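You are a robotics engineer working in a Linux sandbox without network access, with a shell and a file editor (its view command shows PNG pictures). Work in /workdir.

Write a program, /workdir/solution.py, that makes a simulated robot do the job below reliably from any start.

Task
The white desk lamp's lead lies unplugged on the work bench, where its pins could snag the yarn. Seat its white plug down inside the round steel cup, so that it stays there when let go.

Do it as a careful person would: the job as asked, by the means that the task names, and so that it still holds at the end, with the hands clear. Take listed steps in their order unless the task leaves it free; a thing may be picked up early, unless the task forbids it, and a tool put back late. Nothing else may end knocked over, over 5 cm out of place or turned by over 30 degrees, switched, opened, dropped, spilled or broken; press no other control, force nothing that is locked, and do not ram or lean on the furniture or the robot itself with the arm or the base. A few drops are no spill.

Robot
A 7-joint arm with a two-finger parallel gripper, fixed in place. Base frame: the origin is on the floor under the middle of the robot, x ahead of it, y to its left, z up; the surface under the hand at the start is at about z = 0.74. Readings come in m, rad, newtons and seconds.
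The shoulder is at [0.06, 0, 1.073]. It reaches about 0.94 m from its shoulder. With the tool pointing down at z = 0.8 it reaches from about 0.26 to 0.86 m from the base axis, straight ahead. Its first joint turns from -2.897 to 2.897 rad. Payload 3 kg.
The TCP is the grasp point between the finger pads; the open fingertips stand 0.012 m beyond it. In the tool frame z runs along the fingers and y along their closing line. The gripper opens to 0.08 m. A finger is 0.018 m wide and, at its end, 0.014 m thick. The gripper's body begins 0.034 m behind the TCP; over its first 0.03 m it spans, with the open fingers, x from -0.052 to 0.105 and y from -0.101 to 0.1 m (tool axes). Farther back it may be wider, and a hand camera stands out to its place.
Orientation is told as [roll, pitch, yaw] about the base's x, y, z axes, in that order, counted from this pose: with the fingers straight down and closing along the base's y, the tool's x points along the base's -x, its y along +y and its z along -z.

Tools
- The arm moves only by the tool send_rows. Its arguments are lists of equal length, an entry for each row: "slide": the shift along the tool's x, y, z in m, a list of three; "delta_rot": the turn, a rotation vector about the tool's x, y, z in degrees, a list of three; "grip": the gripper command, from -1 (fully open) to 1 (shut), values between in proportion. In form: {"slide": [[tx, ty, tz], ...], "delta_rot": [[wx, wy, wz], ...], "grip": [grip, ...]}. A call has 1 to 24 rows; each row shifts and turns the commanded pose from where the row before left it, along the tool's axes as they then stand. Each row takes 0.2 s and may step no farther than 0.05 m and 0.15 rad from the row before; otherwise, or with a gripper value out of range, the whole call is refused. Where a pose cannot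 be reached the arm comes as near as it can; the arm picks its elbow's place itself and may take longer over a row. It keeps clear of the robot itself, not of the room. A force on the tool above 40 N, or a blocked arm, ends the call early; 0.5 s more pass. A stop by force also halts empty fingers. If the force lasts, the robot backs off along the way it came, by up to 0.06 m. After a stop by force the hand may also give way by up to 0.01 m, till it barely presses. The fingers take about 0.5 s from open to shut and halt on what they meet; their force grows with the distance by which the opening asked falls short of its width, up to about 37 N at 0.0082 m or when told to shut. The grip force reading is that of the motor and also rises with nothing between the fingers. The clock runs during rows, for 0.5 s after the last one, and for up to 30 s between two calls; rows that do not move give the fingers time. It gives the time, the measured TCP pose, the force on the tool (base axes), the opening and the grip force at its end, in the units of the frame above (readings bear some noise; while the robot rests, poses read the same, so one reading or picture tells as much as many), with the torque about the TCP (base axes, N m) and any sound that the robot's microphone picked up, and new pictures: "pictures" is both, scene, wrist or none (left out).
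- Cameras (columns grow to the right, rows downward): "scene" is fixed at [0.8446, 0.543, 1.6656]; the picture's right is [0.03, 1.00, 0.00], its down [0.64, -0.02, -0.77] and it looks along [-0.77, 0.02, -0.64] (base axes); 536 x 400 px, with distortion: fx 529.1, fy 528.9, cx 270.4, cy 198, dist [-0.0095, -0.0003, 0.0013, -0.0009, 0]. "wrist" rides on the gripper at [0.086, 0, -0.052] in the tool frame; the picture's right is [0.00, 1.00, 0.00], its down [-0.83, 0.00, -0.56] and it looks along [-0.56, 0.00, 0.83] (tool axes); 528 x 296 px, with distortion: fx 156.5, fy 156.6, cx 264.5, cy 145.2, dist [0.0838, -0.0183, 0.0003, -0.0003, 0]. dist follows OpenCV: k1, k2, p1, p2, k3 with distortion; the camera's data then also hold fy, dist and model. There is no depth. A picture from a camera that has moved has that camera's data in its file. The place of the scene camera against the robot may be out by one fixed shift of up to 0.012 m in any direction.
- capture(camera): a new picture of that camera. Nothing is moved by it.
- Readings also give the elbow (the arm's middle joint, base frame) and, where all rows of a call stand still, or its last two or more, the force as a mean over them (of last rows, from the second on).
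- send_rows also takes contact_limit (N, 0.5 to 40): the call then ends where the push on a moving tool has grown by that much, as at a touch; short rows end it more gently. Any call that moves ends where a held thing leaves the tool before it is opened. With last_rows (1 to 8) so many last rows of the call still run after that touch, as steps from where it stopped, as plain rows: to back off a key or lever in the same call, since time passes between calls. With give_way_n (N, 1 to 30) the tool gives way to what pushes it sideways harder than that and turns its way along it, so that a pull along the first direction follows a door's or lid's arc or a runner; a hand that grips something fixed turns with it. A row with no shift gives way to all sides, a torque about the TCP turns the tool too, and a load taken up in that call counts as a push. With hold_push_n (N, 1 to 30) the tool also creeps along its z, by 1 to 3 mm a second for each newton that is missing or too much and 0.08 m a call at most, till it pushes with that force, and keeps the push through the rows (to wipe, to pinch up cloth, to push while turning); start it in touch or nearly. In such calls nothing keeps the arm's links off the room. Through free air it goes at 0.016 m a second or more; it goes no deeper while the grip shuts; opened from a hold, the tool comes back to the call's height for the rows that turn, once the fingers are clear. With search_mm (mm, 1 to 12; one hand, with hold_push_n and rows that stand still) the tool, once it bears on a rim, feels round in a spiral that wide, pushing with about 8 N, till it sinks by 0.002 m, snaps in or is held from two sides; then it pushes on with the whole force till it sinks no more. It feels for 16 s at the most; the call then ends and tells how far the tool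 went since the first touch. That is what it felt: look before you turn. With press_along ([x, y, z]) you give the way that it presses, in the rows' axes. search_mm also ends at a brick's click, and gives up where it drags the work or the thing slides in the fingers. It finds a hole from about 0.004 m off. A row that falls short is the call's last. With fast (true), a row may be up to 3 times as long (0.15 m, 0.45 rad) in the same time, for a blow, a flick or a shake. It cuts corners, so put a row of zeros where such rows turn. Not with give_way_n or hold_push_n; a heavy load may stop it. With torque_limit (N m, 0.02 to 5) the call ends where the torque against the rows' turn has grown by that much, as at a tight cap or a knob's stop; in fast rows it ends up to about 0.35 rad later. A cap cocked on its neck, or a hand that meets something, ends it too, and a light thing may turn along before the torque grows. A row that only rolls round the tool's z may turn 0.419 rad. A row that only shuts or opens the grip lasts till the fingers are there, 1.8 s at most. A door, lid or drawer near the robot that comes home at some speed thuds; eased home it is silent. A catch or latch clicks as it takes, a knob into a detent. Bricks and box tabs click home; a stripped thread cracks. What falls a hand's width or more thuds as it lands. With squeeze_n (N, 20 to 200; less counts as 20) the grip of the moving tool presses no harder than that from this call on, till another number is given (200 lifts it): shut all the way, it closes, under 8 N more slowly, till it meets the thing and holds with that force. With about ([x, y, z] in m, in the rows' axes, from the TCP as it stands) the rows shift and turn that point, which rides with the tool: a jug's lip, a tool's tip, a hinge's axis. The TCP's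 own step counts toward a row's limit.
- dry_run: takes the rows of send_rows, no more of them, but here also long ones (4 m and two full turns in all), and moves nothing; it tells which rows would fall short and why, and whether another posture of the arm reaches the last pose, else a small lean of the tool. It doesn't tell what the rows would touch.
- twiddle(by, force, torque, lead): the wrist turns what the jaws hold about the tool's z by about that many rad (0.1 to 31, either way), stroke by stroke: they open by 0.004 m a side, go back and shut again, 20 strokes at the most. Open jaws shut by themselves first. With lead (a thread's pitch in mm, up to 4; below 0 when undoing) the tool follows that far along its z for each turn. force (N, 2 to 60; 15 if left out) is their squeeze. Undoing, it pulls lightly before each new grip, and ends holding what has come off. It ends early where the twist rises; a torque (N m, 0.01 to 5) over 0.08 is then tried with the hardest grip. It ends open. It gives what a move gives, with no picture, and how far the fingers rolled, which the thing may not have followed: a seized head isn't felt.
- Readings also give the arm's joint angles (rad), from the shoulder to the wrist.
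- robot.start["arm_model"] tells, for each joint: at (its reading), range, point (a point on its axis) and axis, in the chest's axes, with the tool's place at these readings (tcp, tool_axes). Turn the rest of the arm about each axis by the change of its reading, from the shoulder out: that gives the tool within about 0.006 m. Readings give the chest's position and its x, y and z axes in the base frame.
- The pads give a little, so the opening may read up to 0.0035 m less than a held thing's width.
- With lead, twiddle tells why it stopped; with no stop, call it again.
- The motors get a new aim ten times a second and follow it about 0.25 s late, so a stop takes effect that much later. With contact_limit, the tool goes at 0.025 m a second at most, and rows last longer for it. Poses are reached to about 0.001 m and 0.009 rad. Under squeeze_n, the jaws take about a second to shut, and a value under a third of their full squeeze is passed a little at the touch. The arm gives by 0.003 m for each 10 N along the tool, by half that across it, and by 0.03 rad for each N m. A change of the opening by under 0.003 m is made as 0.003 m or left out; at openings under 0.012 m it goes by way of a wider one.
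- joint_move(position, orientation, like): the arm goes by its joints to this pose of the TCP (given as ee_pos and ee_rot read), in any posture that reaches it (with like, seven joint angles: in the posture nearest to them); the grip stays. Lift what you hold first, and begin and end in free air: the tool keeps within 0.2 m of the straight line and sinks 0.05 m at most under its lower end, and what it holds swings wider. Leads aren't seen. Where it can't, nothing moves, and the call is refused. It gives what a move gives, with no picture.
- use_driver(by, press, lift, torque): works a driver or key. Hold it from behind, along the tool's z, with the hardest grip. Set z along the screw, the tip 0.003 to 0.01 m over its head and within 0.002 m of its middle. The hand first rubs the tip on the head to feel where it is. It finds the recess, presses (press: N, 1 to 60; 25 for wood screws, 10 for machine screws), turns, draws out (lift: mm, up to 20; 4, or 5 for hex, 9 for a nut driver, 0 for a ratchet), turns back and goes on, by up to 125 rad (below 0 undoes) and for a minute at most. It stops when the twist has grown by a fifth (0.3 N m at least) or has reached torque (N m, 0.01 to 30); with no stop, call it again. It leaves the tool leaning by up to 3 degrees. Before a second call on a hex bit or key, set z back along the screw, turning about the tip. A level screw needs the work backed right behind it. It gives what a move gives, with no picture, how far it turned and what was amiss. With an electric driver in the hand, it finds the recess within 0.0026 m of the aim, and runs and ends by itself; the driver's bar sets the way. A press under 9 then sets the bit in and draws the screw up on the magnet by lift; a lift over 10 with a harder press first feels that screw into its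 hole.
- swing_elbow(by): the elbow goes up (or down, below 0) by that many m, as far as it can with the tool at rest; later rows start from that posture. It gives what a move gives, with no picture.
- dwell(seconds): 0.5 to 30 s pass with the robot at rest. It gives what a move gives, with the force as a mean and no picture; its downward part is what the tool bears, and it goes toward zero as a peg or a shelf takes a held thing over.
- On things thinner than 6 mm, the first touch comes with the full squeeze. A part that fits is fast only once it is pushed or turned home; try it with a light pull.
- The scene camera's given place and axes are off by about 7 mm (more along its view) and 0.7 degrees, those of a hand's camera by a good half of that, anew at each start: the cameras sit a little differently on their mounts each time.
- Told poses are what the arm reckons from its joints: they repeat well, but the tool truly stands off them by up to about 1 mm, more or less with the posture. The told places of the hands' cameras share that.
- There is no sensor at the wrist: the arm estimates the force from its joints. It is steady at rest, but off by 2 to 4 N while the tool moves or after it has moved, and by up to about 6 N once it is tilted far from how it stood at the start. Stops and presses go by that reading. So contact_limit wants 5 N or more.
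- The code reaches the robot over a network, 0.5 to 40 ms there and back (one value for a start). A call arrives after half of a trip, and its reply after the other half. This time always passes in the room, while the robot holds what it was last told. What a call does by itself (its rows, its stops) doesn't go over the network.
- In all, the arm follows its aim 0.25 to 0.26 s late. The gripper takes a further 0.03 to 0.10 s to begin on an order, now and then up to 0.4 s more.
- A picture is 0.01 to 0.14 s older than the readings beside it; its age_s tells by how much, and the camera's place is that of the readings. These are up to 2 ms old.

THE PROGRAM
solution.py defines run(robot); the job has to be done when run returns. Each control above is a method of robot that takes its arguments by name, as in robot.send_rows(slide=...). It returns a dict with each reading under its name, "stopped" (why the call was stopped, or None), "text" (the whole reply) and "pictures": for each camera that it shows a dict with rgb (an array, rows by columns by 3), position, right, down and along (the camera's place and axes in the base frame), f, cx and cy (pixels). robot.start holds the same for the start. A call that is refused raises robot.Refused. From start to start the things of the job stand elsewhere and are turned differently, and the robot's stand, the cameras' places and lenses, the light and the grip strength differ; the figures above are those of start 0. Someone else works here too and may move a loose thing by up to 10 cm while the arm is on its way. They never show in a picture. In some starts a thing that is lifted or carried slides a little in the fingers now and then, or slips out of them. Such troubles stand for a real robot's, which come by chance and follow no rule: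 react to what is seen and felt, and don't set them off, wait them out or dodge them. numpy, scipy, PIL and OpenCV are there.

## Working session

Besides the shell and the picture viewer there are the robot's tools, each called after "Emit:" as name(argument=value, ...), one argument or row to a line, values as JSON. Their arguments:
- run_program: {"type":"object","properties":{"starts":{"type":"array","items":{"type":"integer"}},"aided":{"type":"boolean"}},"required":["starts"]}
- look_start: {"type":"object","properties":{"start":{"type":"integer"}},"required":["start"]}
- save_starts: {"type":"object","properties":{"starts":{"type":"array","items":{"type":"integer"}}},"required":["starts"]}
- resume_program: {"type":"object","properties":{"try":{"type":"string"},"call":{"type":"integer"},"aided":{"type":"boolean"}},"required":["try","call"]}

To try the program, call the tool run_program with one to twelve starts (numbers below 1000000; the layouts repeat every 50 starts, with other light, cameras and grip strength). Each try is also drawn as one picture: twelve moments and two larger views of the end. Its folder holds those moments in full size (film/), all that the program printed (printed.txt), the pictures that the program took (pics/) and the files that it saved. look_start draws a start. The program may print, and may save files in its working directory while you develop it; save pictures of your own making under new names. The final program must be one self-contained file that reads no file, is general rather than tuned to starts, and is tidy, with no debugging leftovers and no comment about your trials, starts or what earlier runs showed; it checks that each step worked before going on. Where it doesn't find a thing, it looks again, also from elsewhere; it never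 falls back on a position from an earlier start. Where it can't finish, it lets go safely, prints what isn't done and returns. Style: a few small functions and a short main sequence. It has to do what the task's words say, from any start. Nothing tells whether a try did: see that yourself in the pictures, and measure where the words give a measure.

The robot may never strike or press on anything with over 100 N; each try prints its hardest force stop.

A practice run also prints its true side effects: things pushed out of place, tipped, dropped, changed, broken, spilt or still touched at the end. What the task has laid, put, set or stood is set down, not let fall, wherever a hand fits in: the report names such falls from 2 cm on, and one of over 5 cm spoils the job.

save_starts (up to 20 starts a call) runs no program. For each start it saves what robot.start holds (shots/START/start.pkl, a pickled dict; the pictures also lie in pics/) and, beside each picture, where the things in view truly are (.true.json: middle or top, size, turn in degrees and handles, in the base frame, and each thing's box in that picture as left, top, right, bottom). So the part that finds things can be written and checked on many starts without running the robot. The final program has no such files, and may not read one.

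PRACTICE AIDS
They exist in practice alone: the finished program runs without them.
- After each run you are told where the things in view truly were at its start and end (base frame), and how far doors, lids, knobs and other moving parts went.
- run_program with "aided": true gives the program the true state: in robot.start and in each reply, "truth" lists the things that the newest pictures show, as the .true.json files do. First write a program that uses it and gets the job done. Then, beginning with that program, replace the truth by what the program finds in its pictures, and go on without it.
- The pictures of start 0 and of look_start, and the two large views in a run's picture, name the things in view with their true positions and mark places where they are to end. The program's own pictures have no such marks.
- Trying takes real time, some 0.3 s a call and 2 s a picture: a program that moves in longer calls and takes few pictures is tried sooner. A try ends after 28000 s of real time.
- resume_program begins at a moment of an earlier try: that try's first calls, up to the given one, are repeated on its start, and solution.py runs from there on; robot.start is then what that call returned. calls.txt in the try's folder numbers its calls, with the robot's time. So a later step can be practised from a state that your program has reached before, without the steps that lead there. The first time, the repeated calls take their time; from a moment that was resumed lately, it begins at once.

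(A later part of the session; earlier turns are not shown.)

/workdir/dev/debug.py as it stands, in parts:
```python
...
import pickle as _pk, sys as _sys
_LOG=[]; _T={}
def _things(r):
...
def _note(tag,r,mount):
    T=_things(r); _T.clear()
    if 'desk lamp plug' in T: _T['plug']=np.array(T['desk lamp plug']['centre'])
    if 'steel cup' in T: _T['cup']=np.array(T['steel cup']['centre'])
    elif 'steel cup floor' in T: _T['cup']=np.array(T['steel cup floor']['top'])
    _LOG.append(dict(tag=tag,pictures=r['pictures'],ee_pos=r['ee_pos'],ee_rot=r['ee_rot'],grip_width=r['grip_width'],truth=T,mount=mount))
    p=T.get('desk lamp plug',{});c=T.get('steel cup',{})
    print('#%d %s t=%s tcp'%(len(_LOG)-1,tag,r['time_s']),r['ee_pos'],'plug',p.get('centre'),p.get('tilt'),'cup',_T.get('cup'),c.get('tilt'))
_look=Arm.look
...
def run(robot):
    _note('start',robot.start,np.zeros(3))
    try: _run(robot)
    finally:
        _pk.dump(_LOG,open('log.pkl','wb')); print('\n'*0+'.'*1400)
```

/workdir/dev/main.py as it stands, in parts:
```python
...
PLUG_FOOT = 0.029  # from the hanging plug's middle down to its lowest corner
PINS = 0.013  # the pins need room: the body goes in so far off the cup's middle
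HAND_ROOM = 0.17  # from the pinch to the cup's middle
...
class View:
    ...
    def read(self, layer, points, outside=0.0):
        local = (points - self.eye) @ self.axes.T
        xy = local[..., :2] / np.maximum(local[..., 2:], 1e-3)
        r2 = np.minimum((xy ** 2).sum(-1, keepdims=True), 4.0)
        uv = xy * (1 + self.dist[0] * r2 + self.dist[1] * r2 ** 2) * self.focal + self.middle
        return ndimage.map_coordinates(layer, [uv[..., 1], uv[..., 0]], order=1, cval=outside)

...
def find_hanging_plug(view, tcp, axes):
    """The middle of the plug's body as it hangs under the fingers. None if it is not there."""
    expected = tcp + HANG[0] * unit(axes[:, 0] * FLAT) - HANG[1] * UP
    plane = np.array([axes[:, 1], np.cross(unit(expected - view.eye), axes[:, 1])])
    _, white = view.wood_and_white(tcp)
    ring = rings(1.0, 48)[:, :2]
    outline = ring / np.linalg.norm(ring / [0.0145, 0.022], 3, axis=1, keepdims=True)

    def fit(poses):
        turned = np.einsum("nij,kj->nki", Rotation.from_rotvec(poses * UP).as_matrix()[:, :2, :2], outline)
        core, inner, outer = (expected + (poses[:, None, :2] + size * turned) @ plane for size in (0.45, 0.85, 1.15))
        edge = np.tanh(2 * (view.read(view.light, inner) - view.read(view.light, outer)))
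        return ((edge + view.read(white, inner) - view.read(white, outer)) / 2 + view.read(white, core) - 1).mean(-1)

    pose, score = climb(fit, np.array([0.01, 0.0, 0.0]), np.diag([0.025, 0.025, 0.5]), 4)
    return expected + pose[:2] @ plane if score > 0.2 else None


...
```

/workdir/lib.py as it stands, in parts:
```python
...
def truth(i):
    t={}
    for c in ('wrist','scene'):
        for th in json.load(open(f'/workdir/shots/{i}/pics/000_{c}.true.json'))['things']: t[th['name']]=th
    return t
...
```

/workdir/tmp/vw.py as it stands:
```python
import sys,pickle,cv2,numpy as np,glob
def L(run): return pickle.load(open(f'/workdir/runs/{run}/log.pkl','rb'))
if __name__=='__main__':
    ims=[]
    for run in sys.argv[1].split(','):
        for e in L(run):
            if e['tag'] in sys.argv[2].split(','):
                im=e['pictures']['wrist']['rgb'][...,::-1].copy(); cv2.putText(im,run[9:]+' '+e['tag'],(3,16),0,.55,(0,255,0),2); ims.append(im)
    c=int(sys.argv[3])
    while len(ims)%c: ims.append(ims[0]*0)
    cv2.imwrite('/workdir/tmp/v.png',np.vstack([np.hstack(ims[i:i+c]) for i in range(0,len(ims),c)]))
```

View /workdir/start0/pics/000_scene.png

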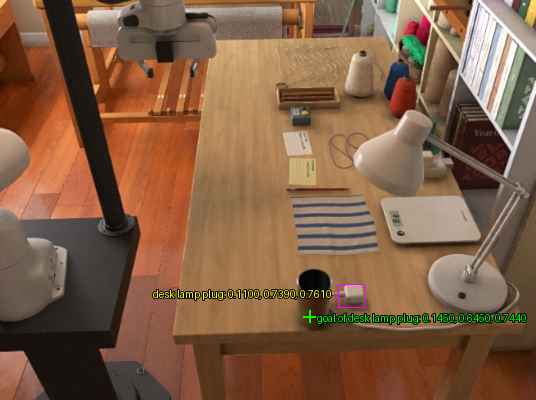

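View /workdir/runs/016_start0/film.png

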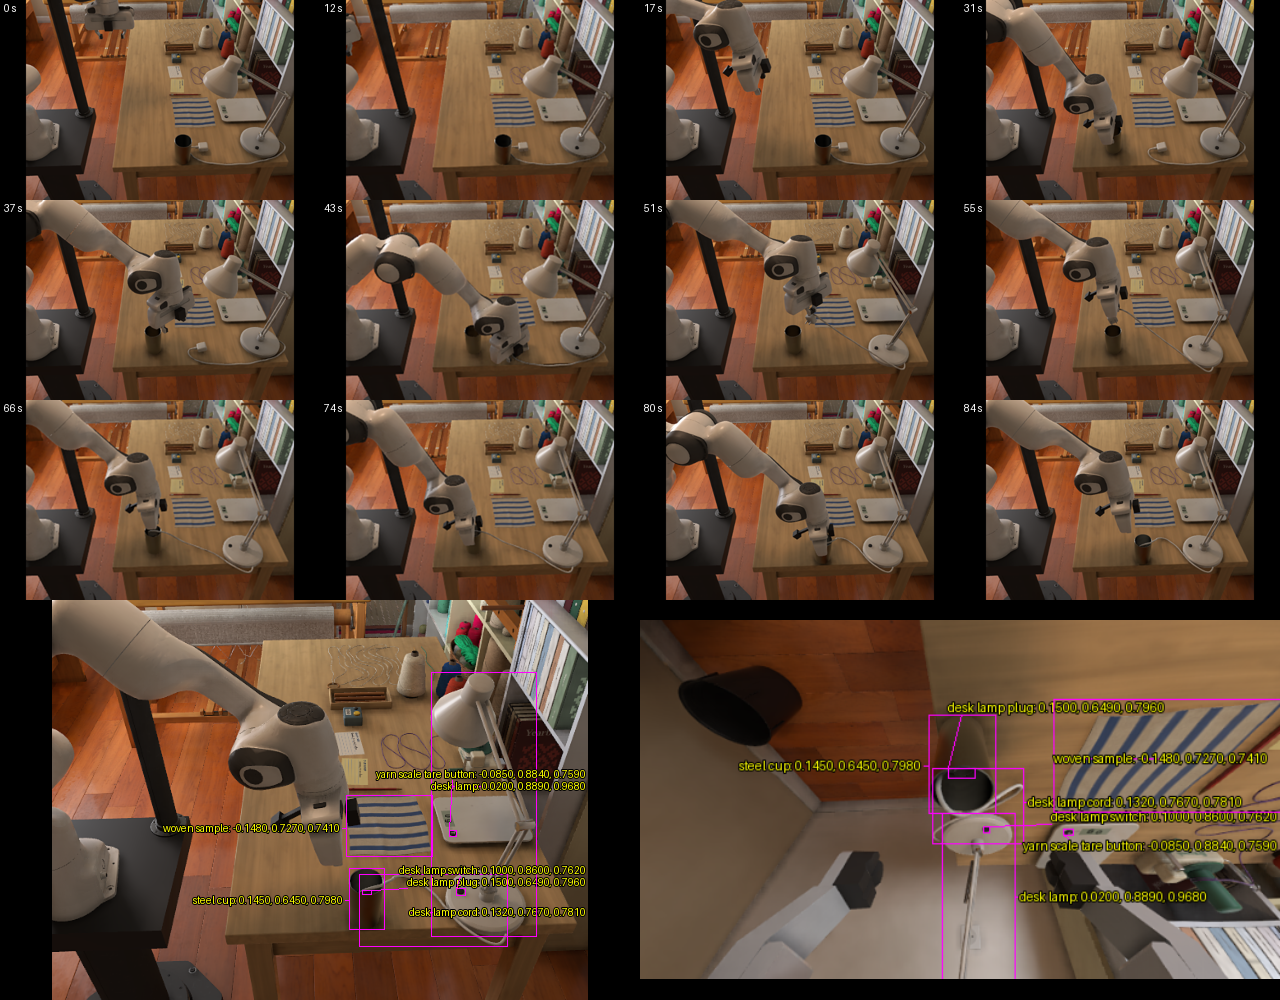

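View /workdir/runs/016_start6/film.png

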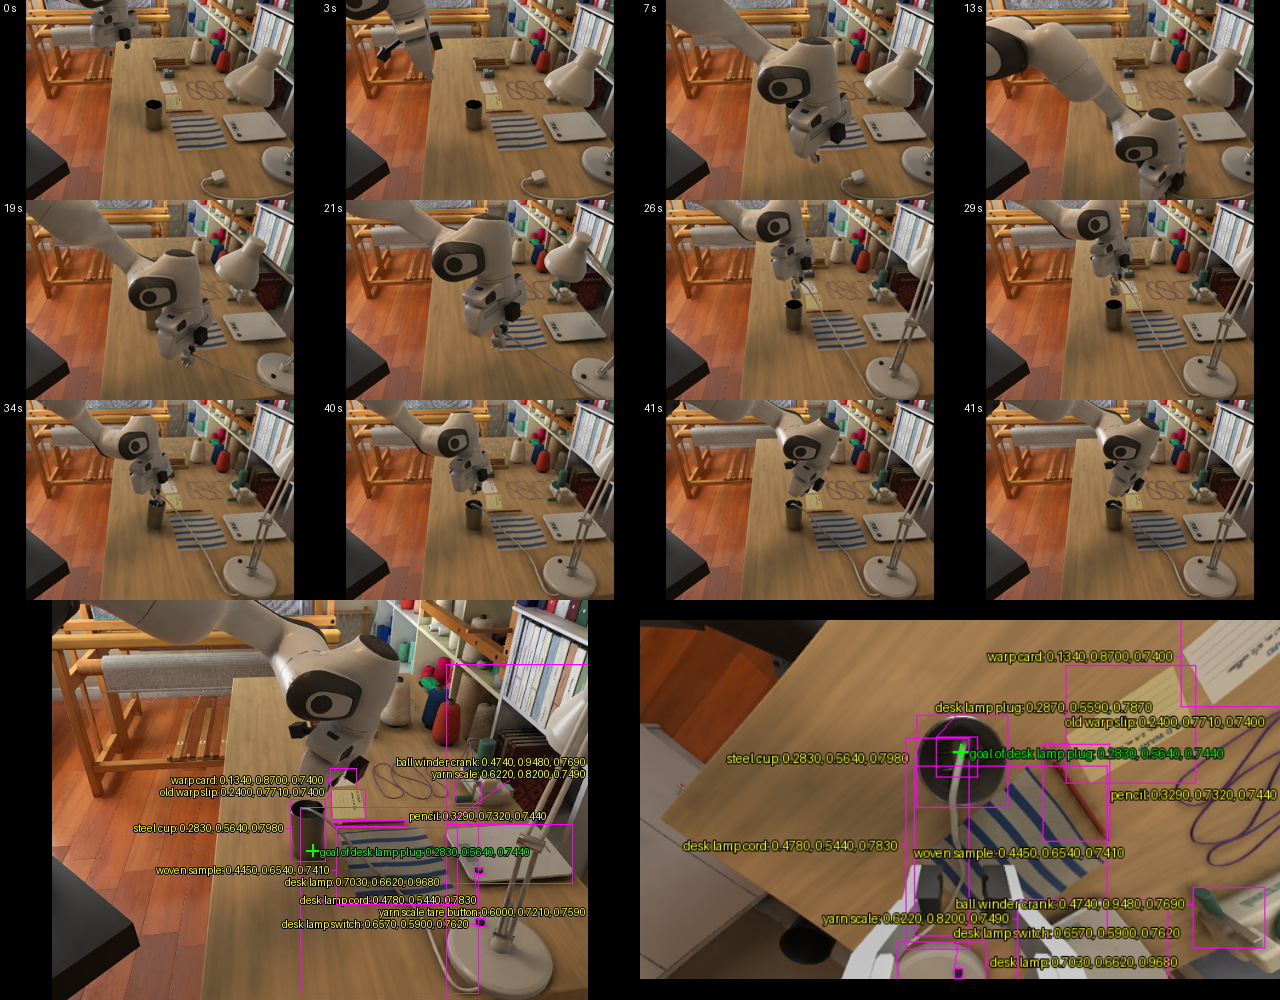

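```bash
cd /workdir && cat > tmp/lamp.py <<'E'
import sys; sys.path.insert(0,'/workdir/tmp'); sys.path.insert(0,'/workdir/dev')
from vw import L
import numpy as np
for run in ['016_start0','016_start6']:
    print(run)
    for e in L(run):
        T=e['truth']
        print('  ',e['tag'],e['ee_pos'],[(k[5:],T[k]['centre'],T[k].get('yaw')) for k in ('desk lamp','desk lamp switch','desk lamp cord') if k in T])
    print([ (k,v) for k,v in L(run)[2]['truth'].items() if 'lamp' in k])
E
python3 tmp/lamp.py; python3 - <<'E'
import sys; sys.path.insert(0,'/workdir')
from lib import *
for i in range(30):
    t=truth(i)
    p=t.get('desk lamp plug'); c=t.get('steel cup')
    if p and c:
        cc=np.array(c.get('top',c.get('centre'))); pp=np.array(p['centre']); a=np.radians(p['yaw'])
        d=cc-pp; R=np.array([[np.cos(a),np.sin(a)],[-np.sin(a),np.cos(a)]])
        print(i,p['yaw'],R@d[:2],np.linalg.norm(d[:2]).round(3),list(t))
    else: print(i,list(t))
E
```

```text
016_start0
   start [-0.1996, 0.3591, 1.1497] []
   survey [0.1008, 0.4178, 1.1194] []
   plug look [0.0975, 0.54, 1.001] [('lamp', [0.07, 0.901, 0.968], 0.0), ('lamp cord', [0.155, 0.89, 0.747], None)]
   park look [0.137, 0.5864, 0.9706] [('lamp', [0.07, 0.901, 0.968], 0.0), ('lamp switch', [0.117, 0.973, 0.762], None), ('lamp cord', [0.155, 0.89, 0.747], None)]
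   park near [0.1435, 0.6343, 0.8849] [('lamp', [0.07, 0.901, 0.968], 0.0), ('lamp switch', [0.117, 0.973, 0.762], None), ('lamp cord', [0.155, 0.89, 0.747], None)]
   park moved [0.086, 0.5242, 0.8444] [('lamp', [0.07, 0.901, 0.968], 0.0), ('lamp cord', [0.155, 0.89, 0.745], None)]
   park after [0.0775, 0.4645, 0.97] []
   hover [0.1447, 0.6076, 0.9537] [('lamp', [0.07, 0.901, 0.968], 0.0), ('lamp switch', [0.117, 0.973, 0.762], None), ('lamp cord', [0.155, 0.89, 0.745], None)]
   near [0.1453, 0.6878, 0.8052] [('lamp', [0.07, 0.901, 0.968], 0.0), ('lamp switch', [0.117, 0.973, 0.762], None), ('lamp cord', [0.155, 0.89, 0.745], None)]
   pinched [0.1467, 0.6881, 0.7555] [('lamp', [0.07, 0.901, 0.968], 0.0), ('lamp switch', [0.117, 0.973, 0.762], None), ('lamp cord', [0.155, 0.887, 0.745], None)]
   lifted [0.1146, 0.598, 0.9938] [('lamp', [0.028, 0.884, 0.968], -58.0), ('lamp switch', [0.114, 0.883, 0.762], None), ('lamp cord', [0.165, 0.767, 0.87], None)]
   hang [0.0879, 0.5437, 0.9898] [('lamp', [0.02, 0.889, 0.968], -77.0), ('lamp switch', [0.1, 0.86, 0.762], None), ('lamp cord', [0.146, 0.712, 0.868], None)]
   z0.970 [0.0933, 0.5409, 0.9704] [('lamp', [0.02, 0.889, 0.968], -77.0), ('lamp switch', [0.1, 0.86, 0.762], None), ('lamp cord', [0.144, 0.709, 0.849], None)]
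   z0.955 [0.0936, 0.5411, 0.9552] [('lamp', [0.02, 0.889, 0.968], -77.0), ('lamp switch', [0.1, 0.86, 0.762], None), ('lamp cord', [0.14, 0.708, 0.835], None)]
   z0.940 [0.0933, 0.5414, 0.9395] [('lamp', [0.02, 0.889, 0.968], -77.0), ('lamp switch', [0.1, 0.86, 0.762], None), ('lamp cord', [0.136, 0.708, 0.823], None)]
   z0.925 [0.0934, 0.5404, 0.9254] [('lamp', [0.02, 0.889, 0.968], -77.0), ('lamp switch', [0.1, 0.86, 0.762], None), ('lamp cord', [0.136, 0.706, 0.811], None)]
   z0.910 [0.0932, 0.5403, 0.9096] [('lamp', [0.02, 0.889, 0.968], -77.0), ('lamp switch', [0.1, 0.86, 0.762], None), ('lamp cord', [0.132, 0.708, 0.801], None)]
   z0.875 [0.0927, 0.5407, 0.8748] [('lamp', [0.02, 0.889, 0.968], -77.0), ('lamp switch', [0.1, 0.86, 0.762], None), ('lamp cord', [0.126, 0.711, 0.783], None)]
   check [0.0918, 0.5738, 0.934] [('lamp', [0.02, 0.889, 0.968], -77.0), ('lamp switch', [0.1, 0.86, 0.762], None), ('lamp cord', [0.127, 0.712, 0.782], None)]
   back look [0.0838, 0.4646, 0.9695] [('lamp switch', [0.1, 0.86, 0.762], None), ('lamp cord', [0.127, 0.712, 0.782], None)]
   back near [0.0849, 0.5139, 0.8843] [('lamp', [0.02, 0.889, 0.968], -77.0), ('lamp switch', [0.1, 0.86, 0.762], None), ('lamp cord', [0.127, 0.712, 0.782], None)]
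   back moved [0.1446, 0.6452, 0.8454] [('lamp', [0.02, 0.889, 0.968], -77.0), ('lamp switch', [0.1, 0.86, 0.762], None), ('lamp cord', [0.132, 0.767, 0.783], None)]
   back after [0.1427, 0.5851, 0.9703] [('lamp', [0.02, 0.889, 0.968], -77.0), ('lamp switch', [0.1, 0.86, 0.762], None), ('lamp cord', [0.132, 0.767, 0.781], None)]
[('desk lamp plug', {'name': 'desk lamp plug', 'centre': [0.11, 0.739, 0.761], 'size': [0.036, 0.04, 0.043], 'yaw': 1.0, 'tilt': 4, 'foot_top_z': [0.739, 0.784]}), ('desk lamp', {'name': 'desk lamp', 'centre': [0.07, 0.901, 0.968], 'size': [0.17, 0.374, 0.456], 'yaw': 0.0, 'tilt': 0, 'foot_top_z': [0.74, 1.196]}), ('desk lamp cord', {'name': 'desk lamp cord', 'centre': [0.155, 0.89, 0.747], 'corners': [[0.113, 1.102, 0.744], [0.07, 1.091, 0.747], [0.113, 0.681, 0.769], [0.148, 0.692, 0.754]], 'top_z': 0.771})]
016_start6
   start [0.1523, 0.519, 1.0719] []
   survey [0.315, 0.3338, 1.1197] []
   plug look [0.4786, 0.3492, 1.0021] [('lamp', [0.722, 0.623, 0.968], -45.0), ('lamp cord', [0.774, 0.555, 0.745], None)]
   hover [0.5657, 0.3581, 0.9537] [('lamp', [0.722, 0.623, 0.968], -45.0), ('lamp switch', [0.806, 0.641, 0.762], None), ('lamp cord', [0.774, 0.555, 0.745], None)]
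   near [0.6227, 0.4141, 0.8055] [('lamp', [0.722, 0.623, 0.968], -45.0), ('lamp switch', [0.806, 0.641, 0.762], None), ('lamp cord', [0.774, 0.555, 0.745], None)]
   pinched [0.6225, 0.4162, 0.755] [('lamp', [0.722, 0.623, 0.968], -45.0), ('lamp switch', [0.806, 0.641, 0.762], None), ('lamp cord', [0.771, 0.553, 0.745], None)]
   lifted [0.5379, 0.3721, 0.9949] [('lamp', [0.689, 0.642, 0.968], -106.0), ('lamp switch', [0.745, 0.577, 0.762], None), ('lamp cord', [0.696, 0.455, 0.87], None)]
   hang [0.3032, 0.5654, 0.9899] [('lamp', [0.703, 0.662, 0.968], -179.0), ('lamp switch', [0.657, 0.59, 0.762], None), ('lamp cord', [0.478, 0.523, 0.867], None)]
   z0.970 [0.2989, 0.561, 0.971] [('lamp', [0.703, 0.662, 0.968], -179.0), ('lamp switch', [0.657, 0.59, 0.762], None), ('lamp cord', [0.474, 0.527, 0.85], None)]
   z0.955 [0.2996, 0.5592, 0.9547] [('lamp', [0.703, 0.662, 0.968], -179.0), ('lamp switch', [0.657, 0.59, 0.762], None), ('lamp cord', [0.474, 0.532, 0.836], None)]
   z0.940 [0.2998, 0.5595, 0.9396] [('lamp', [0.703, 0.662, 0.968], -179.0), ('lamp switch', [0.657, 0.59, 0.762], None), ('lamp cord', [0.474, 0.536, 0.825], None)]
   z0.925 [0.2996, 0.5609, 0.9252] [('lamp', [0.703, 0.662, 0.968], -179.0), ('lamp switch', [0.657, 0.59, 0.762], None), ('lamp cord', [0.475, 0.54, 0.816], None)]
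   z0.910 [0.3001, 0.5602, 0.91] [('lamp', [0.703, 0.662, 0.968], -179.0), ('lamp switch', [0.657, 0.59, 0.762], None), ('lamp cord', [0.475, 0.54, 0.804], None)]
   z0.875 [0.2995, 0.5598, 0.8752] [('lamp', [0.703, 0.662, 0.968], -179.0), ('lamp switch', [0.657, 0.59, 0.762], None), ('lamp cord', [0.476, 0.545, 0.784], None)]
   check [0.3321, 0.5685, 0.9346] [('lamp', [0.703, 0.662, 0.968], -179.0), ('lamp switch', [0.657, 0.59, 0.762], None), ('lamp cord', [0.478, 0.544, 0.783], None)]
[('desk lamp plug', {'name': 'desk lamp plug', 'centre': [0.632, 0.477, 0.761], 'size': [0.036, 0.04, 0.043], 'yaw': -43.0, 'tilt': 15, 'foot_top_z': [0.735, 0.787]}), ('desk lamp', {'name': 'desk lamp', 'centre': [0.722, 0.623, 0.968], 'size': [0.17, 0.374, 0.456], 'yaw': -45.0, 'tilt': 0, 'foot_top_z': [0.74, 1.196]}), ('desk lamp cord', {'name': 'desk lamp cord', 'centre': [0.774, 0.555, 0.745], 'corners': [[0.894, 0.735, 0.744], [0.856, 0.757, 0.747], [0.595, 0.432, 0.757], [0.629, 0.417, 0.744]], 'top_z': 0.764})]
0 1.0 [ 0.0334 -0.0946] 0.1 ['desk lamp plug', 'steel cup']
1 2.0 [-0.0699 -0.0826] 0.108 ['desk lamp plug', 'steel cup']
2 2.0 [ 0.0342 -0.1103] 0.115 ['desk lamp plug', 'steel cup']
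3 2.0 [-0.0609 -0.196 ] 0.205 ['desk lamp plug', 'steel cup']
4 2.0 [-0.0441 -0.2306] 0.235 ['desk lamp plug', 'steel cup']
5 2.0 [ 0.0007 -0.1231] 0.123 ['desk lamp plug', 'steel cup']
6 -43.0 [-0.3146 -0.1744] 0.36 ['desk lamp plug', 'steel cup', 'old warp slip', 'pencil']
7 2.0 [-0.1001 -0.2016] 0.225 ['desk lamp plug', 'steel cup']
8 2.0 [ 0.036  -0.1724] 0.176 ['desk lamp plug', 'steel cup']
9 -43.0 [-0.1969 -0.2698] 0.334 ['desk lamp plug', 'steel cup']
10 2.0 [-0.0897 -0.277 ] 0.291 ['desk lamp plug', 'steel cup']
11 -43.0 [-0.2472 -0.2907] 0.382 ['desk lamp plug', 'steel cup']
12 2.0 [-0.1358 -0.3345] 0.361 ['desk lamp plug', 'steel cup']
13 2.0 [-0.0781 -0.2014] 0.216 ['desk lamp plug', 'steel cup']
14 ['desk lamp plug']
15 2.0 [-0.1108 -0.0782] 0.136 ['desk lamp plug', 'steel cup']
16 -43.0 [-0.1554 -0.1736] 0.233 ['desk lamp plug', 'steel cup']
17 -43.0 [-0.2474 -0.3168] 0.402 ['desk lamp plug', 'steel cup']
18 2.0 [-0.1439 -0.1961] 0.243 ['desk lamp plug', 'steel cup']
19 -43.0 [-0.2277 -0.2602] 0.346 ['desk lamp plug', 'steel cup']
20 2.0 [-0.0045 -0.216 ] 0.216 ['desk lamp plug', 'steel cup']
21 -43.0 [-0.217  -0.1969] 0.293 ['desk lamp plug', 'steel cup']
22 2.0 [-0.1156 -0.3302] 0.35 ['desk lamp plug', 'steel cup']
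23 -43.0 [-0.3131 -0.1716] 0.357 ['desk lamp plug', 'steel cup']
24 2.0 [-0.0869 -0.3382] 0.349 ['desk lamp plug', 'steel cup']
25 -43.0 [-0.2622 -0.1529] 0.303 ['desk lamp plug', 'steel cup']
26 2.0 [-0.1066 -0.3295] 0.346 ['desk lamp plug', 'steel cup']
27 ['desk lamp plug']
28 2.0 [-0.0975 -0.2988] 0.314 ['desk lamp plug', 'steel cup']
29 2.0 [-0.0565 -0.1271] 0.139 ['desk lamp plug', 'steel cup']
```

```bash
cd /workdir && sed -i 's/^PINS = 0.013 /PINS = 0.0045 /; s/if score > 0.2 else None/if score > 0.4 else None/' dev/main.py && cat dev/main.py dev/debug.py > solution.py && python3 -c "import solution"
```

```text
(no output)
```

Emit:
run_program(
  starts=[1,6,12],
  aided=true,
)

```text
start 1: the program ran to its end; ended at 94 s after 67 calls; force stops 0; side effects: none; picture: runs/019_start1/film.png
truly, at the start (base frame, m): desk lamp plug middle [0.06, 0.834, 0.761], turned 2.0 degrees; steel cup top [-0.007, 0.749, 0.744], turned -178.0 degrees
truly, at the end (base frame, m): desk lamp plug middle [-0.003, 0.743, 0.784], turned -25.0 degrees; steel cup top [-0.002, 0.75, 0.744], turned -176.0 degrees; steel cup middle [-0.002, 0.75, 0.798], turned -176.0 degrees; desk lamp cord middle [0.104, 0.801, 0.778]; desk lamp middle [-0.023, 0.999, 0.968], turned -88.0 degrees; woven sample middle [-0.198, 0.827, 0.741], its own corners [[-0.306, 0.721, 0.742], [-0.089, 0.726, 0.741], [-0.093, 0.926, 0.741], [-0.31, 0.921, 0.741]], 100% lying open; desk lamp switch middle [0.051, 0.955, 0.762], slid to -0.0 (shut 0.0, open 0.002); yarn scale tare button middle [-0.135, 0.984, 0.759], slid to -0.0 (shut 0.0, open 0.002); pencil middle [-0.335, 0.8, 0.744], turned 88.0 degrees
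truly, parts that move: yarn scale tare button slides from 0 (shut) to 2 (open) mm: -0 at the start, -0 to -0 on the way, -0 at the end; tool drawer slides from 0 (shut) to 300 (open) mm: 0 at the start, 0 to 0 on the way, 0 at the end; desk lamp switch slides from 0 (shut) to 2 (open) mm: -0 at the start, -0 to -0 on the way, -0 at the end
-0.014  0.617  0.798] 0
     find_cup err mm [-0.8 -1.1]
#12 lower_plug t=61.5 tcp [0.001, 0.6271, 0.9352] plug [-0.011, 0.616, 0.863] 81 cup [-0.014  0.617  0.798] 0
     find_cup err mm [-0.6 -1.3]
#13 lower_plug t=63.6 tcp [0.0017, 0.6275, 0.9226] plug [-0.01, 0.617, 0.851] 81 cup [-0.014  0.617  0.798] 0
     find_cup err mm [-1.2 -0.1]
#14 lower_plug t=65.4 tcp [0.0015, 0.6273, 0.911] plug [-0.01, 0.617, 0.839] 81 cup [-0.014  0.617  0.798] 0
     find_cup err mm [-1.5 -0.6]
#15 check_seated t=73.8 tcp [-0.0212, 0.6657, 0.9394] plug [-0.008, 0.617, 0.791] 86 cup [-0.014  0.617  0.798] 0
     find_cup err mm [-1.  -1.7]
#16 look_at_cup t=77.1 tcp [-0.0114, 0.5857, 0.9645] plug [-0.008, 0.617, 0.791] 86 cup [-0.014  0.617  0.798] 0
     find_cup err mm [-0.5 -1.7]
#17 shift_cup t=79.0 tcp [-0.0133, 0.6034, 0.8903] plug [-0.008, 0.617, 0.791] 86 cup [-0.014  0.617  0.798] 0
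     find_cup err mm [-0.3 -0.6]
#18 look_at_cup t=93.9 tcp [-0.0035, 0.7156, 0.9649] plug [-0.003, 0.743, 0.784] 90 cup [-0.002  0.75   0.798] 0
     find_cup err mm [-0.5 -2.3]
The plug is seated in the cup.
........................................................................................................................................................................................................................................................................................................................................................................................................................................................................................................................................................................................................................................................................................................................................................................................................................................................................................................................................................................................................................................................................................................................................................................................................................................................................................................................................................................................................................................................

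start 6: the program ran to its end; ended at 68 s after 52 calls; force stops 0; side effects: none; picture: runs/019_start6/film.png
truly, at the start (base frame, m): desk lamp plug middle [0.632, 0.477, 0.761], turned -43.0 degrees; steel cup top [0.283, 0.564, 0.744], turned 84.0 degrees; steel cup middle [0.283, 0.564, 0.798], turned 84.0 degrees; old warp slip middle [0.24, 0.771, 0.74], its own corners [[0.171, 0.795, 0.74], [0.252, 0.698, 0.74], [0.31, 0.747, 0.74], [0.229, 0.844, 0.74]], 100% lying open; pencil middle [0.329, 0.732, 0.744], turned 43.0 degrees
truly, at the end (base frame, m): desk lamp plug middle [0.285, 0.558, 0.791], turned 6.0 degrees; steel cup top [0.283, 0.564, 0.744], turned 84.0 degrees; steel cup middle [0.283, 0.564, 0.798], turned 84.0 degrees; pencil middle [0.329, 0.732, 0.744], turned 43.0 degrees; desk lamp cord middle [0.477, 0.54, 0.782]; woven sample middle [0.445, 0.654, 0.741], its own corners [[0.293, 0.656, 0.742], [0.45, 0.506, 0.741], [0.589, 0.65, 0.741], [0.432, 0.8, 0.741]], 100% lying open; old warp slip middle [0.24, 0.771, 0.74], its own corners [[0.171, 0.795, 0.74], [0.252, 0.698, 0.74], [0.31, 0.747, 0.74], [0.229, 0.844, 0.74]], 100% lying open; yarn scale tare button middle [0.6, 0.721, 0.759], slid to -0.0 (shut 0.0, open 0.002); warp card middle [0.134, 0.87, 0.74], turned -41.0 degrees; desk lamp switch middle [0.648, 0.591, 0.762], slid to -0.0 (shut 0.0, open 0.002); desk lamp middle [0.688, 0.667, 0.968], turned -175.0 degrees; ball winder crank middle [0.474, 0.948, 0.769], turned to -0.0 degrees (shut 0.0, open 360.0); yarn scale middle [0.622, 0.82, 0.749], turned -45.0 degrees; leftover yarn middle [0.336, 0.995, 0.757]
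truly, parts that move: yarn scale tare button slides from 0 (shut) to 2 (open) mm: -0 at the start, -0 to -0 on the way, -0 at the end; desk lamp switch slides from 0 (shut) to 2 (open) mm: -0 at the start, -0 to -0 on the way, -0 at the end; ball winder crank turns from 0 (shut) to 360 (open) degrees: -0 at the start, -0 to -0 on the way, -0 at the end
mm [0.2 0.6]
#11 aim_plug t=46.5 tcp [0.3009, 0.5526, 0.9783] plug [0.283, 0.559, 0.906] 83 cup [0.283 0.564 0.798] 0
     find_hanging_plug err mm [-0.7  7.6 -2.3]
     find_cup err mm [0.3 0.6]
#12 aim_plug t=48.5 tcp [0.2983, 0.5521, 0.965] plug [0.281, 0.56, 0.893] 81 cup [0.283 0.564 0.798] 0
     find_hanging_plug err mm [-1.2  7.8 -2.6]
     find_cup err mm [0.6 0.1]
#13 lower_plug t=51.4 tcp [0.3004, 0.5511, 0.949] plug [0.283, 0.56, 0.877] 80 cup [0.283 0.564 0.798] 0
     find_cup err mm [0.3 0.4]
#14 lower_plug t=53.5 tcp [0.3006, 0.5512, 0.9361] plug [0.283, 0.561, 0.864] 80 cup [0.283 0.564 0.798] 0
     find_cup err mm [0.8 0.2]
#15 lower_plug t=55.3 tcp [0.3009, 0.5514, 0.9249] plug [0.284, 0.561, 0.853] 80 cup [0.283 0.564 0.798] 0
     find_cup err mm [0.3 0.3]
#16 lower_plug t=57.3 tcp [0.3008, 0.5516, 0.9121] plug [0.284, 0.561, 0.84] 80 cup [0.283 0.564 0.798] 0
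     find_cup err mm [0.8 0.8]
#17 check_seated t=66.8 tcp [0.3023, 0.6104, 0.9401] plug [0.285, 0.558, 0.791] 86 cup [0.283 0.564 0.798] 0
     find_cup err mm [-0.8 -0.8]
The plug is seated in the cup.
........................................................................................................................................................................................................................................................................................................................................................................................................................................................................................................................................................................................................................................................................................................................................................................................................................................................................................................................................................................................................................................................................................................................................................................................................................................................................................................................................................................................................................................................

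start 12: the program ran to its end; ended at 53 s after 38 calls; force stops 0; side effects: none; picture: runs/019_start12/film.png
truly, at the start (base frame, m): desk lamp plug middle [0.16, 0.784, 0.761], turned 2.0 degrees; steel cup middle [0.036, 0.445, 0.798], turned -11.0 degrees
truly, at the end (base frame, m): desk lamp plug middle [0.043, 0.446, 0.792], turned 80.0 degrees; steel cup middle [0.036, 0.445, 0.798], turned -11.0 degrees; desk lamp cord middle [0.103, 0.632, 0.783]; woven sample middle [-0.098, 0.777, 0.741], its own corners [[-0.206, 0.671, 0.742], [0.011, 0.676, 0.741], [0.007, 0.876, 0.741], [-0.21, 0.871, 0.741]], 100% lying open; tool drawer middle [-0.182, 0.586, 0.626], slid to 0.0 (shut 0.0, open 0.3); pencil middle [-0.235, 0.75, 0.744], turned 88.0 degrees; desk lamp switch middle [0.111, 0.882, 0.762], slid to -0.0 (shut 0.0, open 0.002)
truly, parts that move: yarn scale tare button slides from 0 (shut) to 2 (open) mm: -0 at the start, -0 to -0 on the way, -0 at the end; desk lamp switch slides from 0 (shut) to 2 (open) mm: -0 at the start, -0 to -0 on the way, -0 at the end; tool drawer slides from 0 (shut) to 300 (open) mm: 0 at the start, 0 to 0 on the way, 0 at the end
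8]
#5 aim_plug t=33.1 tcp [0.0488, 0.4595, 0.9782] plug [0.039, 0.447, 0.905] 82 cup [0.036 0.445 0.798] 0
     find_hanging_plug err mm [-10.6   1.9  -0.1]
     find_cup err mm [-1.  1.]
#6 aim_plug t=35.1 tcp [0.0512, 0.459, 0.9629] plug [0.04, 0.447, 0.89] 81 cup [0.036 0.445 0.798] 0
     find_hanging_plug err mm [-10.3   1.8  -0.5]
     find_cup err mm [-0.8  0.9]
#7 lower_plug t=38.0 tcp [0.0523, 0.4584, 0.9477] plug [0.041, 0.447, 0.875] 81 cup [0.036 0.445 0.798] 0
     find_cup err mm [-0.7  1. ]
#8 lower_plug t=40.0 tcp [0.0525, 0.457, 0.9354] plug [0.04, 0.446, 0.863] 80 cup [0.036 0.445 0.798] 0
     find_cup err mm [-0.3  1.1]
#9 lower_plug t=42.1 tcp [0.0526, 0.458, 0.9233] plug [0.041, 0.446, 0.851] 81 cup [0.036 0.445 0.798] 0
     find_cup err mm [-0.8  1.8]
#10 lower_plug t=44.1 tcp [0.0524, 0.4581, 0.9113] plug [0.041, 0.446, 0.839] 81 cup [0.036 0.445 0.798] 0
     find_cup err mm [-0.8  2. ]
#11 check_seated t=52.2 tcp [0.0329, 0.4962, 0.9402] plug [0.043, 0.446, 0.792] 84 cup [0.036 0.445 0.798] 0
     find_cup err mm [-1.2 -0.1]
The plug is seated in the cup.
.....................................................................................................................................................................................................................................................................................................................................................................................................................................................................................................................................................................................................................................................................................................................................................................................................................................................................................................................................................................................................................................................................................................................................................................................................................................................................................................................................................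...................................................................................................
```

```bash
cd /workdir && for s in 1 6 12; do echo == $s; grep -v '^\.\.\.' runs/019_start$s/printed.txt; done; ls runs | tail -5
```

```text
== 1
#0 start t=0.0 tcp [-0.0741, 0.4479, 1.1331] plug [0.06, 0.834, 0.761] 15 cup [-0.007  0.749  0.744] None
     find_cup err mm [ 6.5 -9.5]
     find_plug err mm [ -1.  -11.8   5. ]
#1 get_ready t=4.6 tcp [0.0593, 0.4597, 1.08] plug [0.06, 0.834, 0.761] 15 cup [-0.007  0.749  0.798] 0
#2 survey t=6.1 tcp [0.0593, 0.4597, 1.08] plug [0.06, 0.834, 0.761] 15 cup [-0.007  0.749  0.798] 0
     find_cup err mm [ 1.  -3.4]
     find_plug err mm [-0.9  1.9  5. ]
#3 look_at_cup t=10.6 tcp [-0.0021, 0.7167, 0.9648] plug [0.06, 0.834, 0.761] 15 cup [-0.007  0.749  0.798] 0
     find_cup err mm [-0.5 -1.8]
#4 shift_cup t=12.4 tcp [-0.0064, 0.7355, 0.8902] plug [0.06, 0.834, 0.761] 15 cup [-0.007  0.749  0.798] 0
     find_cup err mm [-0.4 -0.9]
#5 look_at_cup t=27.4 tcp [-0.0124, 0.5859, 0.9645] plug [0.06, 0.834, 0.761] 15 cup [-0.014  0.617  0.798] 0
     find_cup err mm [-0.8 -1.7]
#6 survey t=30.1 tcp [0.0593, 0.4605, 1.0794] plug [0.06, 0.834, 0.761] 15 cup [-0.014  0.617  0.798] 0
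     find_cup err mm [ 0.4 -2.3]
     find_plug err mm [-1.3 -1.6  5. ]
#7 look_at_plug t=33.9 tcp [0.096, 0.7009, 0.9558] plug [0.06, 0.834, 0.761] 15 cup [-0.014  0.617  0.798] 0
     find_plug err mm [-0.9  0.1  5. ]
#8 aim_plug t=53.0 tcp [-0.0058, 0.6292, 0.9811] plug [-0.014, 0.617, 0.908] 84 cup [-0.014  0.617  0.798] 0
     find_hanging_plug err mm [-9.   0.8 -0. ]
     find_cup err mm [-1.  -1.1]
#9 aim_plug t=54.6 tcp [-0.0026, 0.6297, 0.977] plug [-0.013, 0.618, 0.905] 83 cup [-0.014  0.617  0.798] 0
     find_hanging_plug err mm [-8.8  1.3 -1.1]
     find_cup err mm [-1.2 -1.5]
#10 aim_plug t=56.6 tcp [0.0001, 0.6282, 0.9636] plug [-0.011, 0.617, 0.891] 82 cup [-0.014  0.617  0.798] 0
     find_hanging_plug err mm [-8.9  1.5 -0.3]
     find_cup err mm [-1.2 -0.9]
#11 lower_plug t=59.5 tcp [0.0012, 0.6269, 0.947] plug [-0.011, 0.616, 0.875] 81 cup [-0.014  0.617  0.798] 0
     find_cup err mm [-0.8 -1.1]
#12 lower_plug t=61.5 tcp [0.001, 0.6271, 0.9352] plug [-0.011, 0.616, 0.863] 81 cup [-0.014  0.617  0.798] 0
     find_cup err mm [-0.6 -1.3]
#13 lower_plug t=63.6 tcp [0.0017, 0.6275, 0.9226] plug [-0.01, 0.617, 0.851] 81 cup [-0.014  0.617  0.798] 0
     find_cup err mm [-1.2 -0.1]
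#14 lower_plug t=65.4 tcp [0.0015, 0.6273, 0.911] plug [-0.01, 0.617, 0.839] 81 cup [-0.014  0.617  0.798] 0
     find_cup err mm [-1.5 -0.6]
#15 check_seated t=73.8 tcp [-0.0212, 0.6657, 0.9394] plug [-0.008, 0.617, 0.791] 86 cup [-0.014  0.617  0.798] 0
     find_cup err mm [-1.  -1.7]
#16 look_at_cup t=77.1 tcp [-0.0114, 0.5857, 0.9645] plug [-0.008, 0.617, 0.791] 86 cup [-0.014  0.617  0.798] 0
     find_cup err mm [-0.5 -1.7]
#17 shift_cup t=79.0 tcp [-0.0133, 0.6034, 0.8903] plug [-0.008, 0.617, 0.791] 86 cup [-0.014  0.617  0.798] 0
     find_cup err mm [-0.3 -0.6]
#18 look_at_cup t=93.9 tcp [-0.0035, 0.7156, 0.9649] plug [-0.003, 0.743, 0.784] 90 cup [-0.002  0.75   0.798] 0
     find_cup err mm [-0.5 -2.3]
The plug is seated in the cup.
== 6
#0 start t=0.0 tcp [0.1523, 0.519, 1.0719] plug [0.632, 0.477, 0.761] 15 cup [0.283 0.564 0.798] 0
     find_cup err mm [ -5.3 -14.2]
     find_plug err mm [-10.5 -10.3   5. ]
#1 get_ready t=4.2 tcp [0.391, 0.2752, 1.08] plug [0.632, 0.477, 0.761] 15 cup [0.283 0.564 0.798] 0
#2 survey t=5.7 tcp [0.3903, 0.2747, 1.0802] plug [0.632, 0.477, 0.761] 15 cup [0.283 0.564 0.798] 0
     find_cup err mm [0.8 0.2]
     find_plug err mm [ 1.6 -1.8  5. ]
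#3 look_at_plug t=9.0 tcp [0.5619, 0.3637, 0.9541] plug [0.632, 0.477, 0.761] 15 cup [0.283 0.564 0.798] 0
     find_plug err mm [3.1 0.8 5. ]
#4 aim_plug t=32.1 tcp [0.3004, 0.5631, 0.9806] plug [0.282, 0.566, 0.908] 85 cup [0.283 0.564 0.798] 0
     find_hanging_plug err mm [-1.4  7.1 -2.6]
     find_cup err mm [0.1 0.4]
#5 aim_plug t=33.7 tcp [0.3033, 0.5596, 0.98] plug [0.286, 0.565, 0.908] 83 cup [0.283 0.564 0.798] 0
     find_hanging_plug err mm [-2.   9.  -3.1]
     find_cup err mm [0.1 0.7]
#6 aim_plug t=35.7 tcp [0.3029, 0.5543, 0.9651] plug [0.286, 0.563, 0.893] 81 cup [0.283 0.564 0.798] 0
     find_hanging_plug err mm [-0.9  8.  -2. ]
     find_cup err mm [0.8 0.6]
#7 lower_plug t=38.6 tcp [0.3017, 0.5524, 0.9481] plug [0.284, 0.562, 0.876] 80 cup [0.283 0.564 0.798] 0
     find_cup err mm [0.4 0.6]
#8 lower_plug t=40.6 tcp [0.3021, 0.5519, 0.9361] plug [0.285, 0.561, 0.864] 80 cup [0.283 0.564 0.798] 0
     find_cup err mm [0.6 0.2]
#9 lower_plug t=42.7 tcp [0.3029, 0.5522, 0.9234] plug [0.291, 0.572, 0.856] 71 cup [0.288 0.57  0.801] 7
     find_cup err mm [7.4 5.5]
#10 aim_plug t=44.9 tcp [0.3024, 0.5527, 0.9742] plug [0.285, 0.559, 0.902] 82 cup [0.283 0.564 0.798] 0
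     find_hanging_plug err mm [-1.6  7.9 -2.7]
     find_cup err mm [0.2 0.6]
#11 aim_plug t=46.5 tcp [0.3009, 0.5526, 0.9783] plug [0.283, 0.559, 0.906] 83 cup [0.283 0.564 0.798] 0
     find_hanging_plug err mm [-0.7  7.6 -2.3]
     find_cup err mm [0.3 0.6]
#12 aim_plug t=48.5 tcp [0.2983, 0.5521, 0.965] plug [0.281, 0.56, 0.893] 81 cup [0.283 0.564 0.798] 0
     find_hanging_plug err mm [-1.2  7.8 -2.6]
     find_cup err mm [0.6 0.1]
#13 lower_plug t=51.4 tcp [0.3004, 0.5511, 0.949] plug [0.283, 0.56, 0.877] 80 cup [0.283 0.564 0.798] 0
     find_cup err mm [0.3 0.4]
#14 lower_plug t=53.5 tcp [0.3006, 0.5512, 0.9361] plug [0.283, 0.561, 0.864] 80 cup [0.283 0.564 0.798] 0
     find_cup err mm [0.8 0.2]
#15 lower_plug t=55.3 tcp [0.3009, 0.5514, 0.9249] plug [0.284, 0.561, 0.853] 80 cup [0.283 0.564 0.798] 0
     find_cup err mm [0.3 0.3]
#16 lower_plug t=57.3 tcp [0.3008, 0.5516, 0.9121] plug [0.284, 0.561, 0.84] 80 cup [0.283 0.564 0.798] 0
     find_cup err mm [0.8 0.8]
#17 check_seated t=66.8 tcp [0.3023, 0.6104, 0.9401] plug [0.285, 0.558, 0.791] 86 cup [0.283 0.564 0.798] 0
     find_cup err mm [-0.8 -0.8]
The plug is seated in the cup.
== 12
#0 start t=0.0 tcp [-0.152, 0.461, 1.1013] plug [0.16, 0.784, 0.761] 15 cup [0.036 0.445 0.798] 0
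     find_cup err mm [  8.6 -16. ]
     find_plug err mm [  4.1 -26.5   5. ]
#1 get_ready t=5.0 tcp [0.1222, 0.456, 1.0802] plug [0.16, 0.784, 0.761] 15 cup [0.036 0.445 0.798] 0
#2 survey t=6.5 tcp [0.1229, 0.4554, 1.0802] plug [0.16, 0.784, 0.761] 15 cup [0.036 0.445 0.798] 0
     find_cup err mm [-1.5 -2. ]
     find_plug err mm [-2.2 -2.6  5. ]
#3 look_at_plug t=10.0 tcp [0.1822, 0.654, 0.9543] plug [0.16, 0.784, 0.761] 15 cup [0.036 0.445 0.798] 0
     find_plug err mm [-1.4  2.6  5. ]
#4 aim_plug t=31.2 tcp [0.041, 0.4584, 0.9811] plug [0.033, 0.445, 0.908] 84 cup [0.036 0.445 0.798] 0
     find_hanging_plug err mm [-10.2   1.4  -0.5]
     find_cup err mm [-1.2  0.8]
#5 aim_plug t=33.1 tcp [0.0488, 0.4595, 0.9782] plug [0.039, 0.447, 0.905] 82 cup [0.036 0.445 0.798] 0
     find_hanging_plug err mm [-10.6   1.9  -0.1]
     find_cup err mm [-1.  1.]
#6 aim_plug t=35.1 tcp [0.0512, 0.459, 0.9629] plug [0.04, 0.447, 0.89] 81 cup [0.036 0.445 0.798] 0
     find_hanging_plug err mm [-10.3   1.8  -0.5]
     find_cup err mm [-0.8  0.9]
#7 lower_plug t=38.0 tcp [0.0523, 0.4584, 0.9477] plug [0.041, 0.447, 0.875] 81 cup [0.036 0.445 0.798] 0
     find_cup err mm [-0.7  1. ]
#8 lower_plug t=40.0 tcp [0.0525, 0.457, 0.9354] plug [0.04, 0.446, 0.863] 80 cup [0.036 0.445 0.798] 0
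     find_cup err mm [-0.3  1.1]
#9 lower_plug t=42.1 tcp [0.0526, 0.458, 0.9233] plug [0.041, 0.446, 0.851] 81 cup [0.036 0.445 0.798] 0
     find_cup err mm [-0.8  1.8]
#10 lower_plug t=44.1 tcp [0.0524, 0.4581, 0.9113] plug [0.041, 0.446, 0.839] 81 cup [0.036 0.445 0.798] 0
     find_cup err mm [-0.8  2. ]
#11 check_seated t=52.2 tcp [0.0329, 0.4962, 0.9402] plug [0.043, 0.446, 0.792] 84 cup [0.036 0.445 0.798] 0
     find_cup err mm [-1.2 -0.1]
The plug is seated in the cup.
016_start5
016_start6
019_start1
019_start12
019_start6
```

View /workdir/runs/019_start6/film.png

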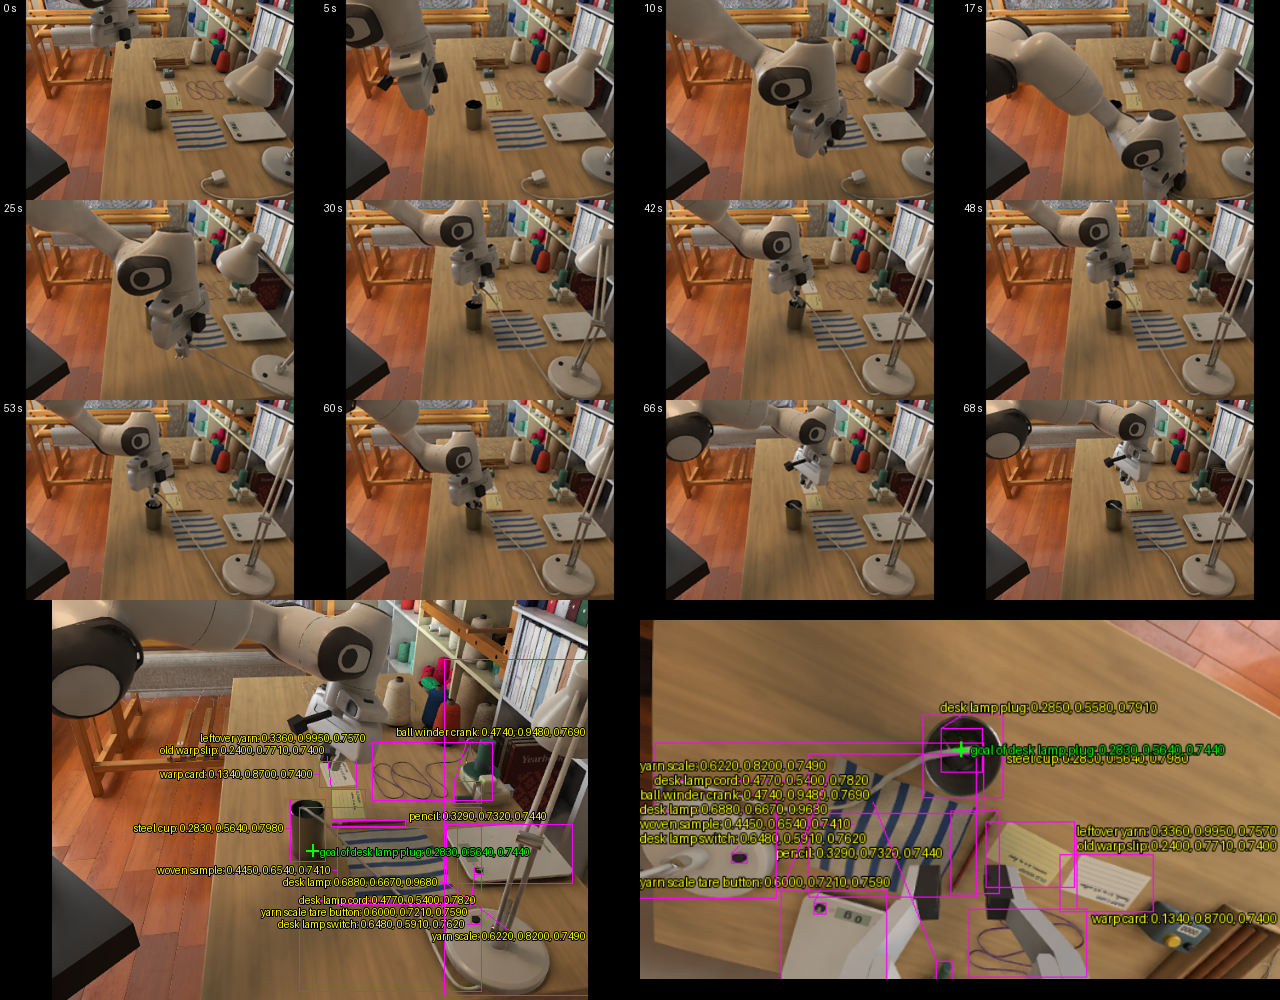

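```bash
cd /workdir && cat runs/019_start6/calls.txt | cut -c1-150 | sed -n 1,30p && python3 - <<'E'
s=open('/workdir/dev/debug.py').read()
s=s.replace("_LOG=[]; _T={}","_LOG=[]; _T={}; _OUT=[]; _print=print\ndef _dbg(*a): _OUT.append(' '.join(str(x) for x in a))\ndef print(*a): _dbg('>>>',*a); _print(*a)")
s=s.replace("    print('#%d","    _dbg('#%d").replace("print('    ',","_dbg('    ',")
s=s.replace("_pk.dump(_LOG,open('log.pkl','wb')); print('\\n'*0+'.'*1400)","_pk.dump(_LOG,open('log.pkl','wb')); open('dbg.txt','w').write('\\n'.join(_OUT)+'\\n')")
open('/workdir/dev/debug.py','w').write(s)
E
cat dev/debug.py | tail -22
```

```text
1 3.5 s joint_move
2 4.2 s send_rows
3 5.0 s send_rows
4 5.7 s send_rows
5 8.2 s send_rows
6 9.0 s send_rows
7 10.1 s send_rows
8 12.3 s send_rows
9 13.6 s send_rows
10 14.9 s send_rows
11 17.4 s send_rows
12 18.1 s send_rows
13 19.1 s send_rows
14 20.6 s send_rows
15 22.1 s send_rows
16 24.8 s send_rows
17 30.1 s send_rows
18 31.4 s send_rows
19 32.1 s send_rows
20 33.0 s send_rows
21 33.7 s send_rows
22 35.0 s send_rows
23 35.7 s send_rows
24 36.6 s send_rows
25 37.9 s send_rows
26 38.6 s send_rows
27 39.9 s send_rows
28 40.6 s send_rows
29 42.0 s send_rows
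30 42.7 s send_rows
    p=T.get('desk lamp plug',{});c=T.get('steel cup',{})
    _dbg('#%d %s t=%s tcp'%(len(_LOG)-1,tag,r['time_s']),r['ee_pos'],'plug',p.get('centre'),p.get('tilt'),'cup',_T.get('cup'),c.get('tilt'))
_look=Arm.look
def _l(self,camera='wrist'):
    v=_look(self,camera); _note(_sys._getframe(1).f_code.co_name,self.reply,self.mount); return v
Arm.look=_l
def _wrap(name,key,get=lambda r:r):
    f=globals()[name]
    def g(*a,**k):
        r=f(*a,**k)
        if r is None: _dbg('    ',name,None)
        elif key in _T: _dbg('    ',name,'err mm',np.round((get(r)-_T[key])*1000,1)[:2 if key=='cup' else 3])
        else: _dbg('    ',name,np.round(get(r),4))
        return r
    globals()[name]=g
_wrap('find_cup','cup'); _wrap('find_plug','plug',lambda r:r.middle); _wrap('find_hanging_plug','plug')
_run=run
def run(robot):
    _note('start',robot.start,np.zeros(3))
    try: _run(robot)
    finally:
        _pk.dump(_LOG,open('log.pkl','wb')); open('dbg.txt','w').write('\n'.join(_OUT)+'\n')
```

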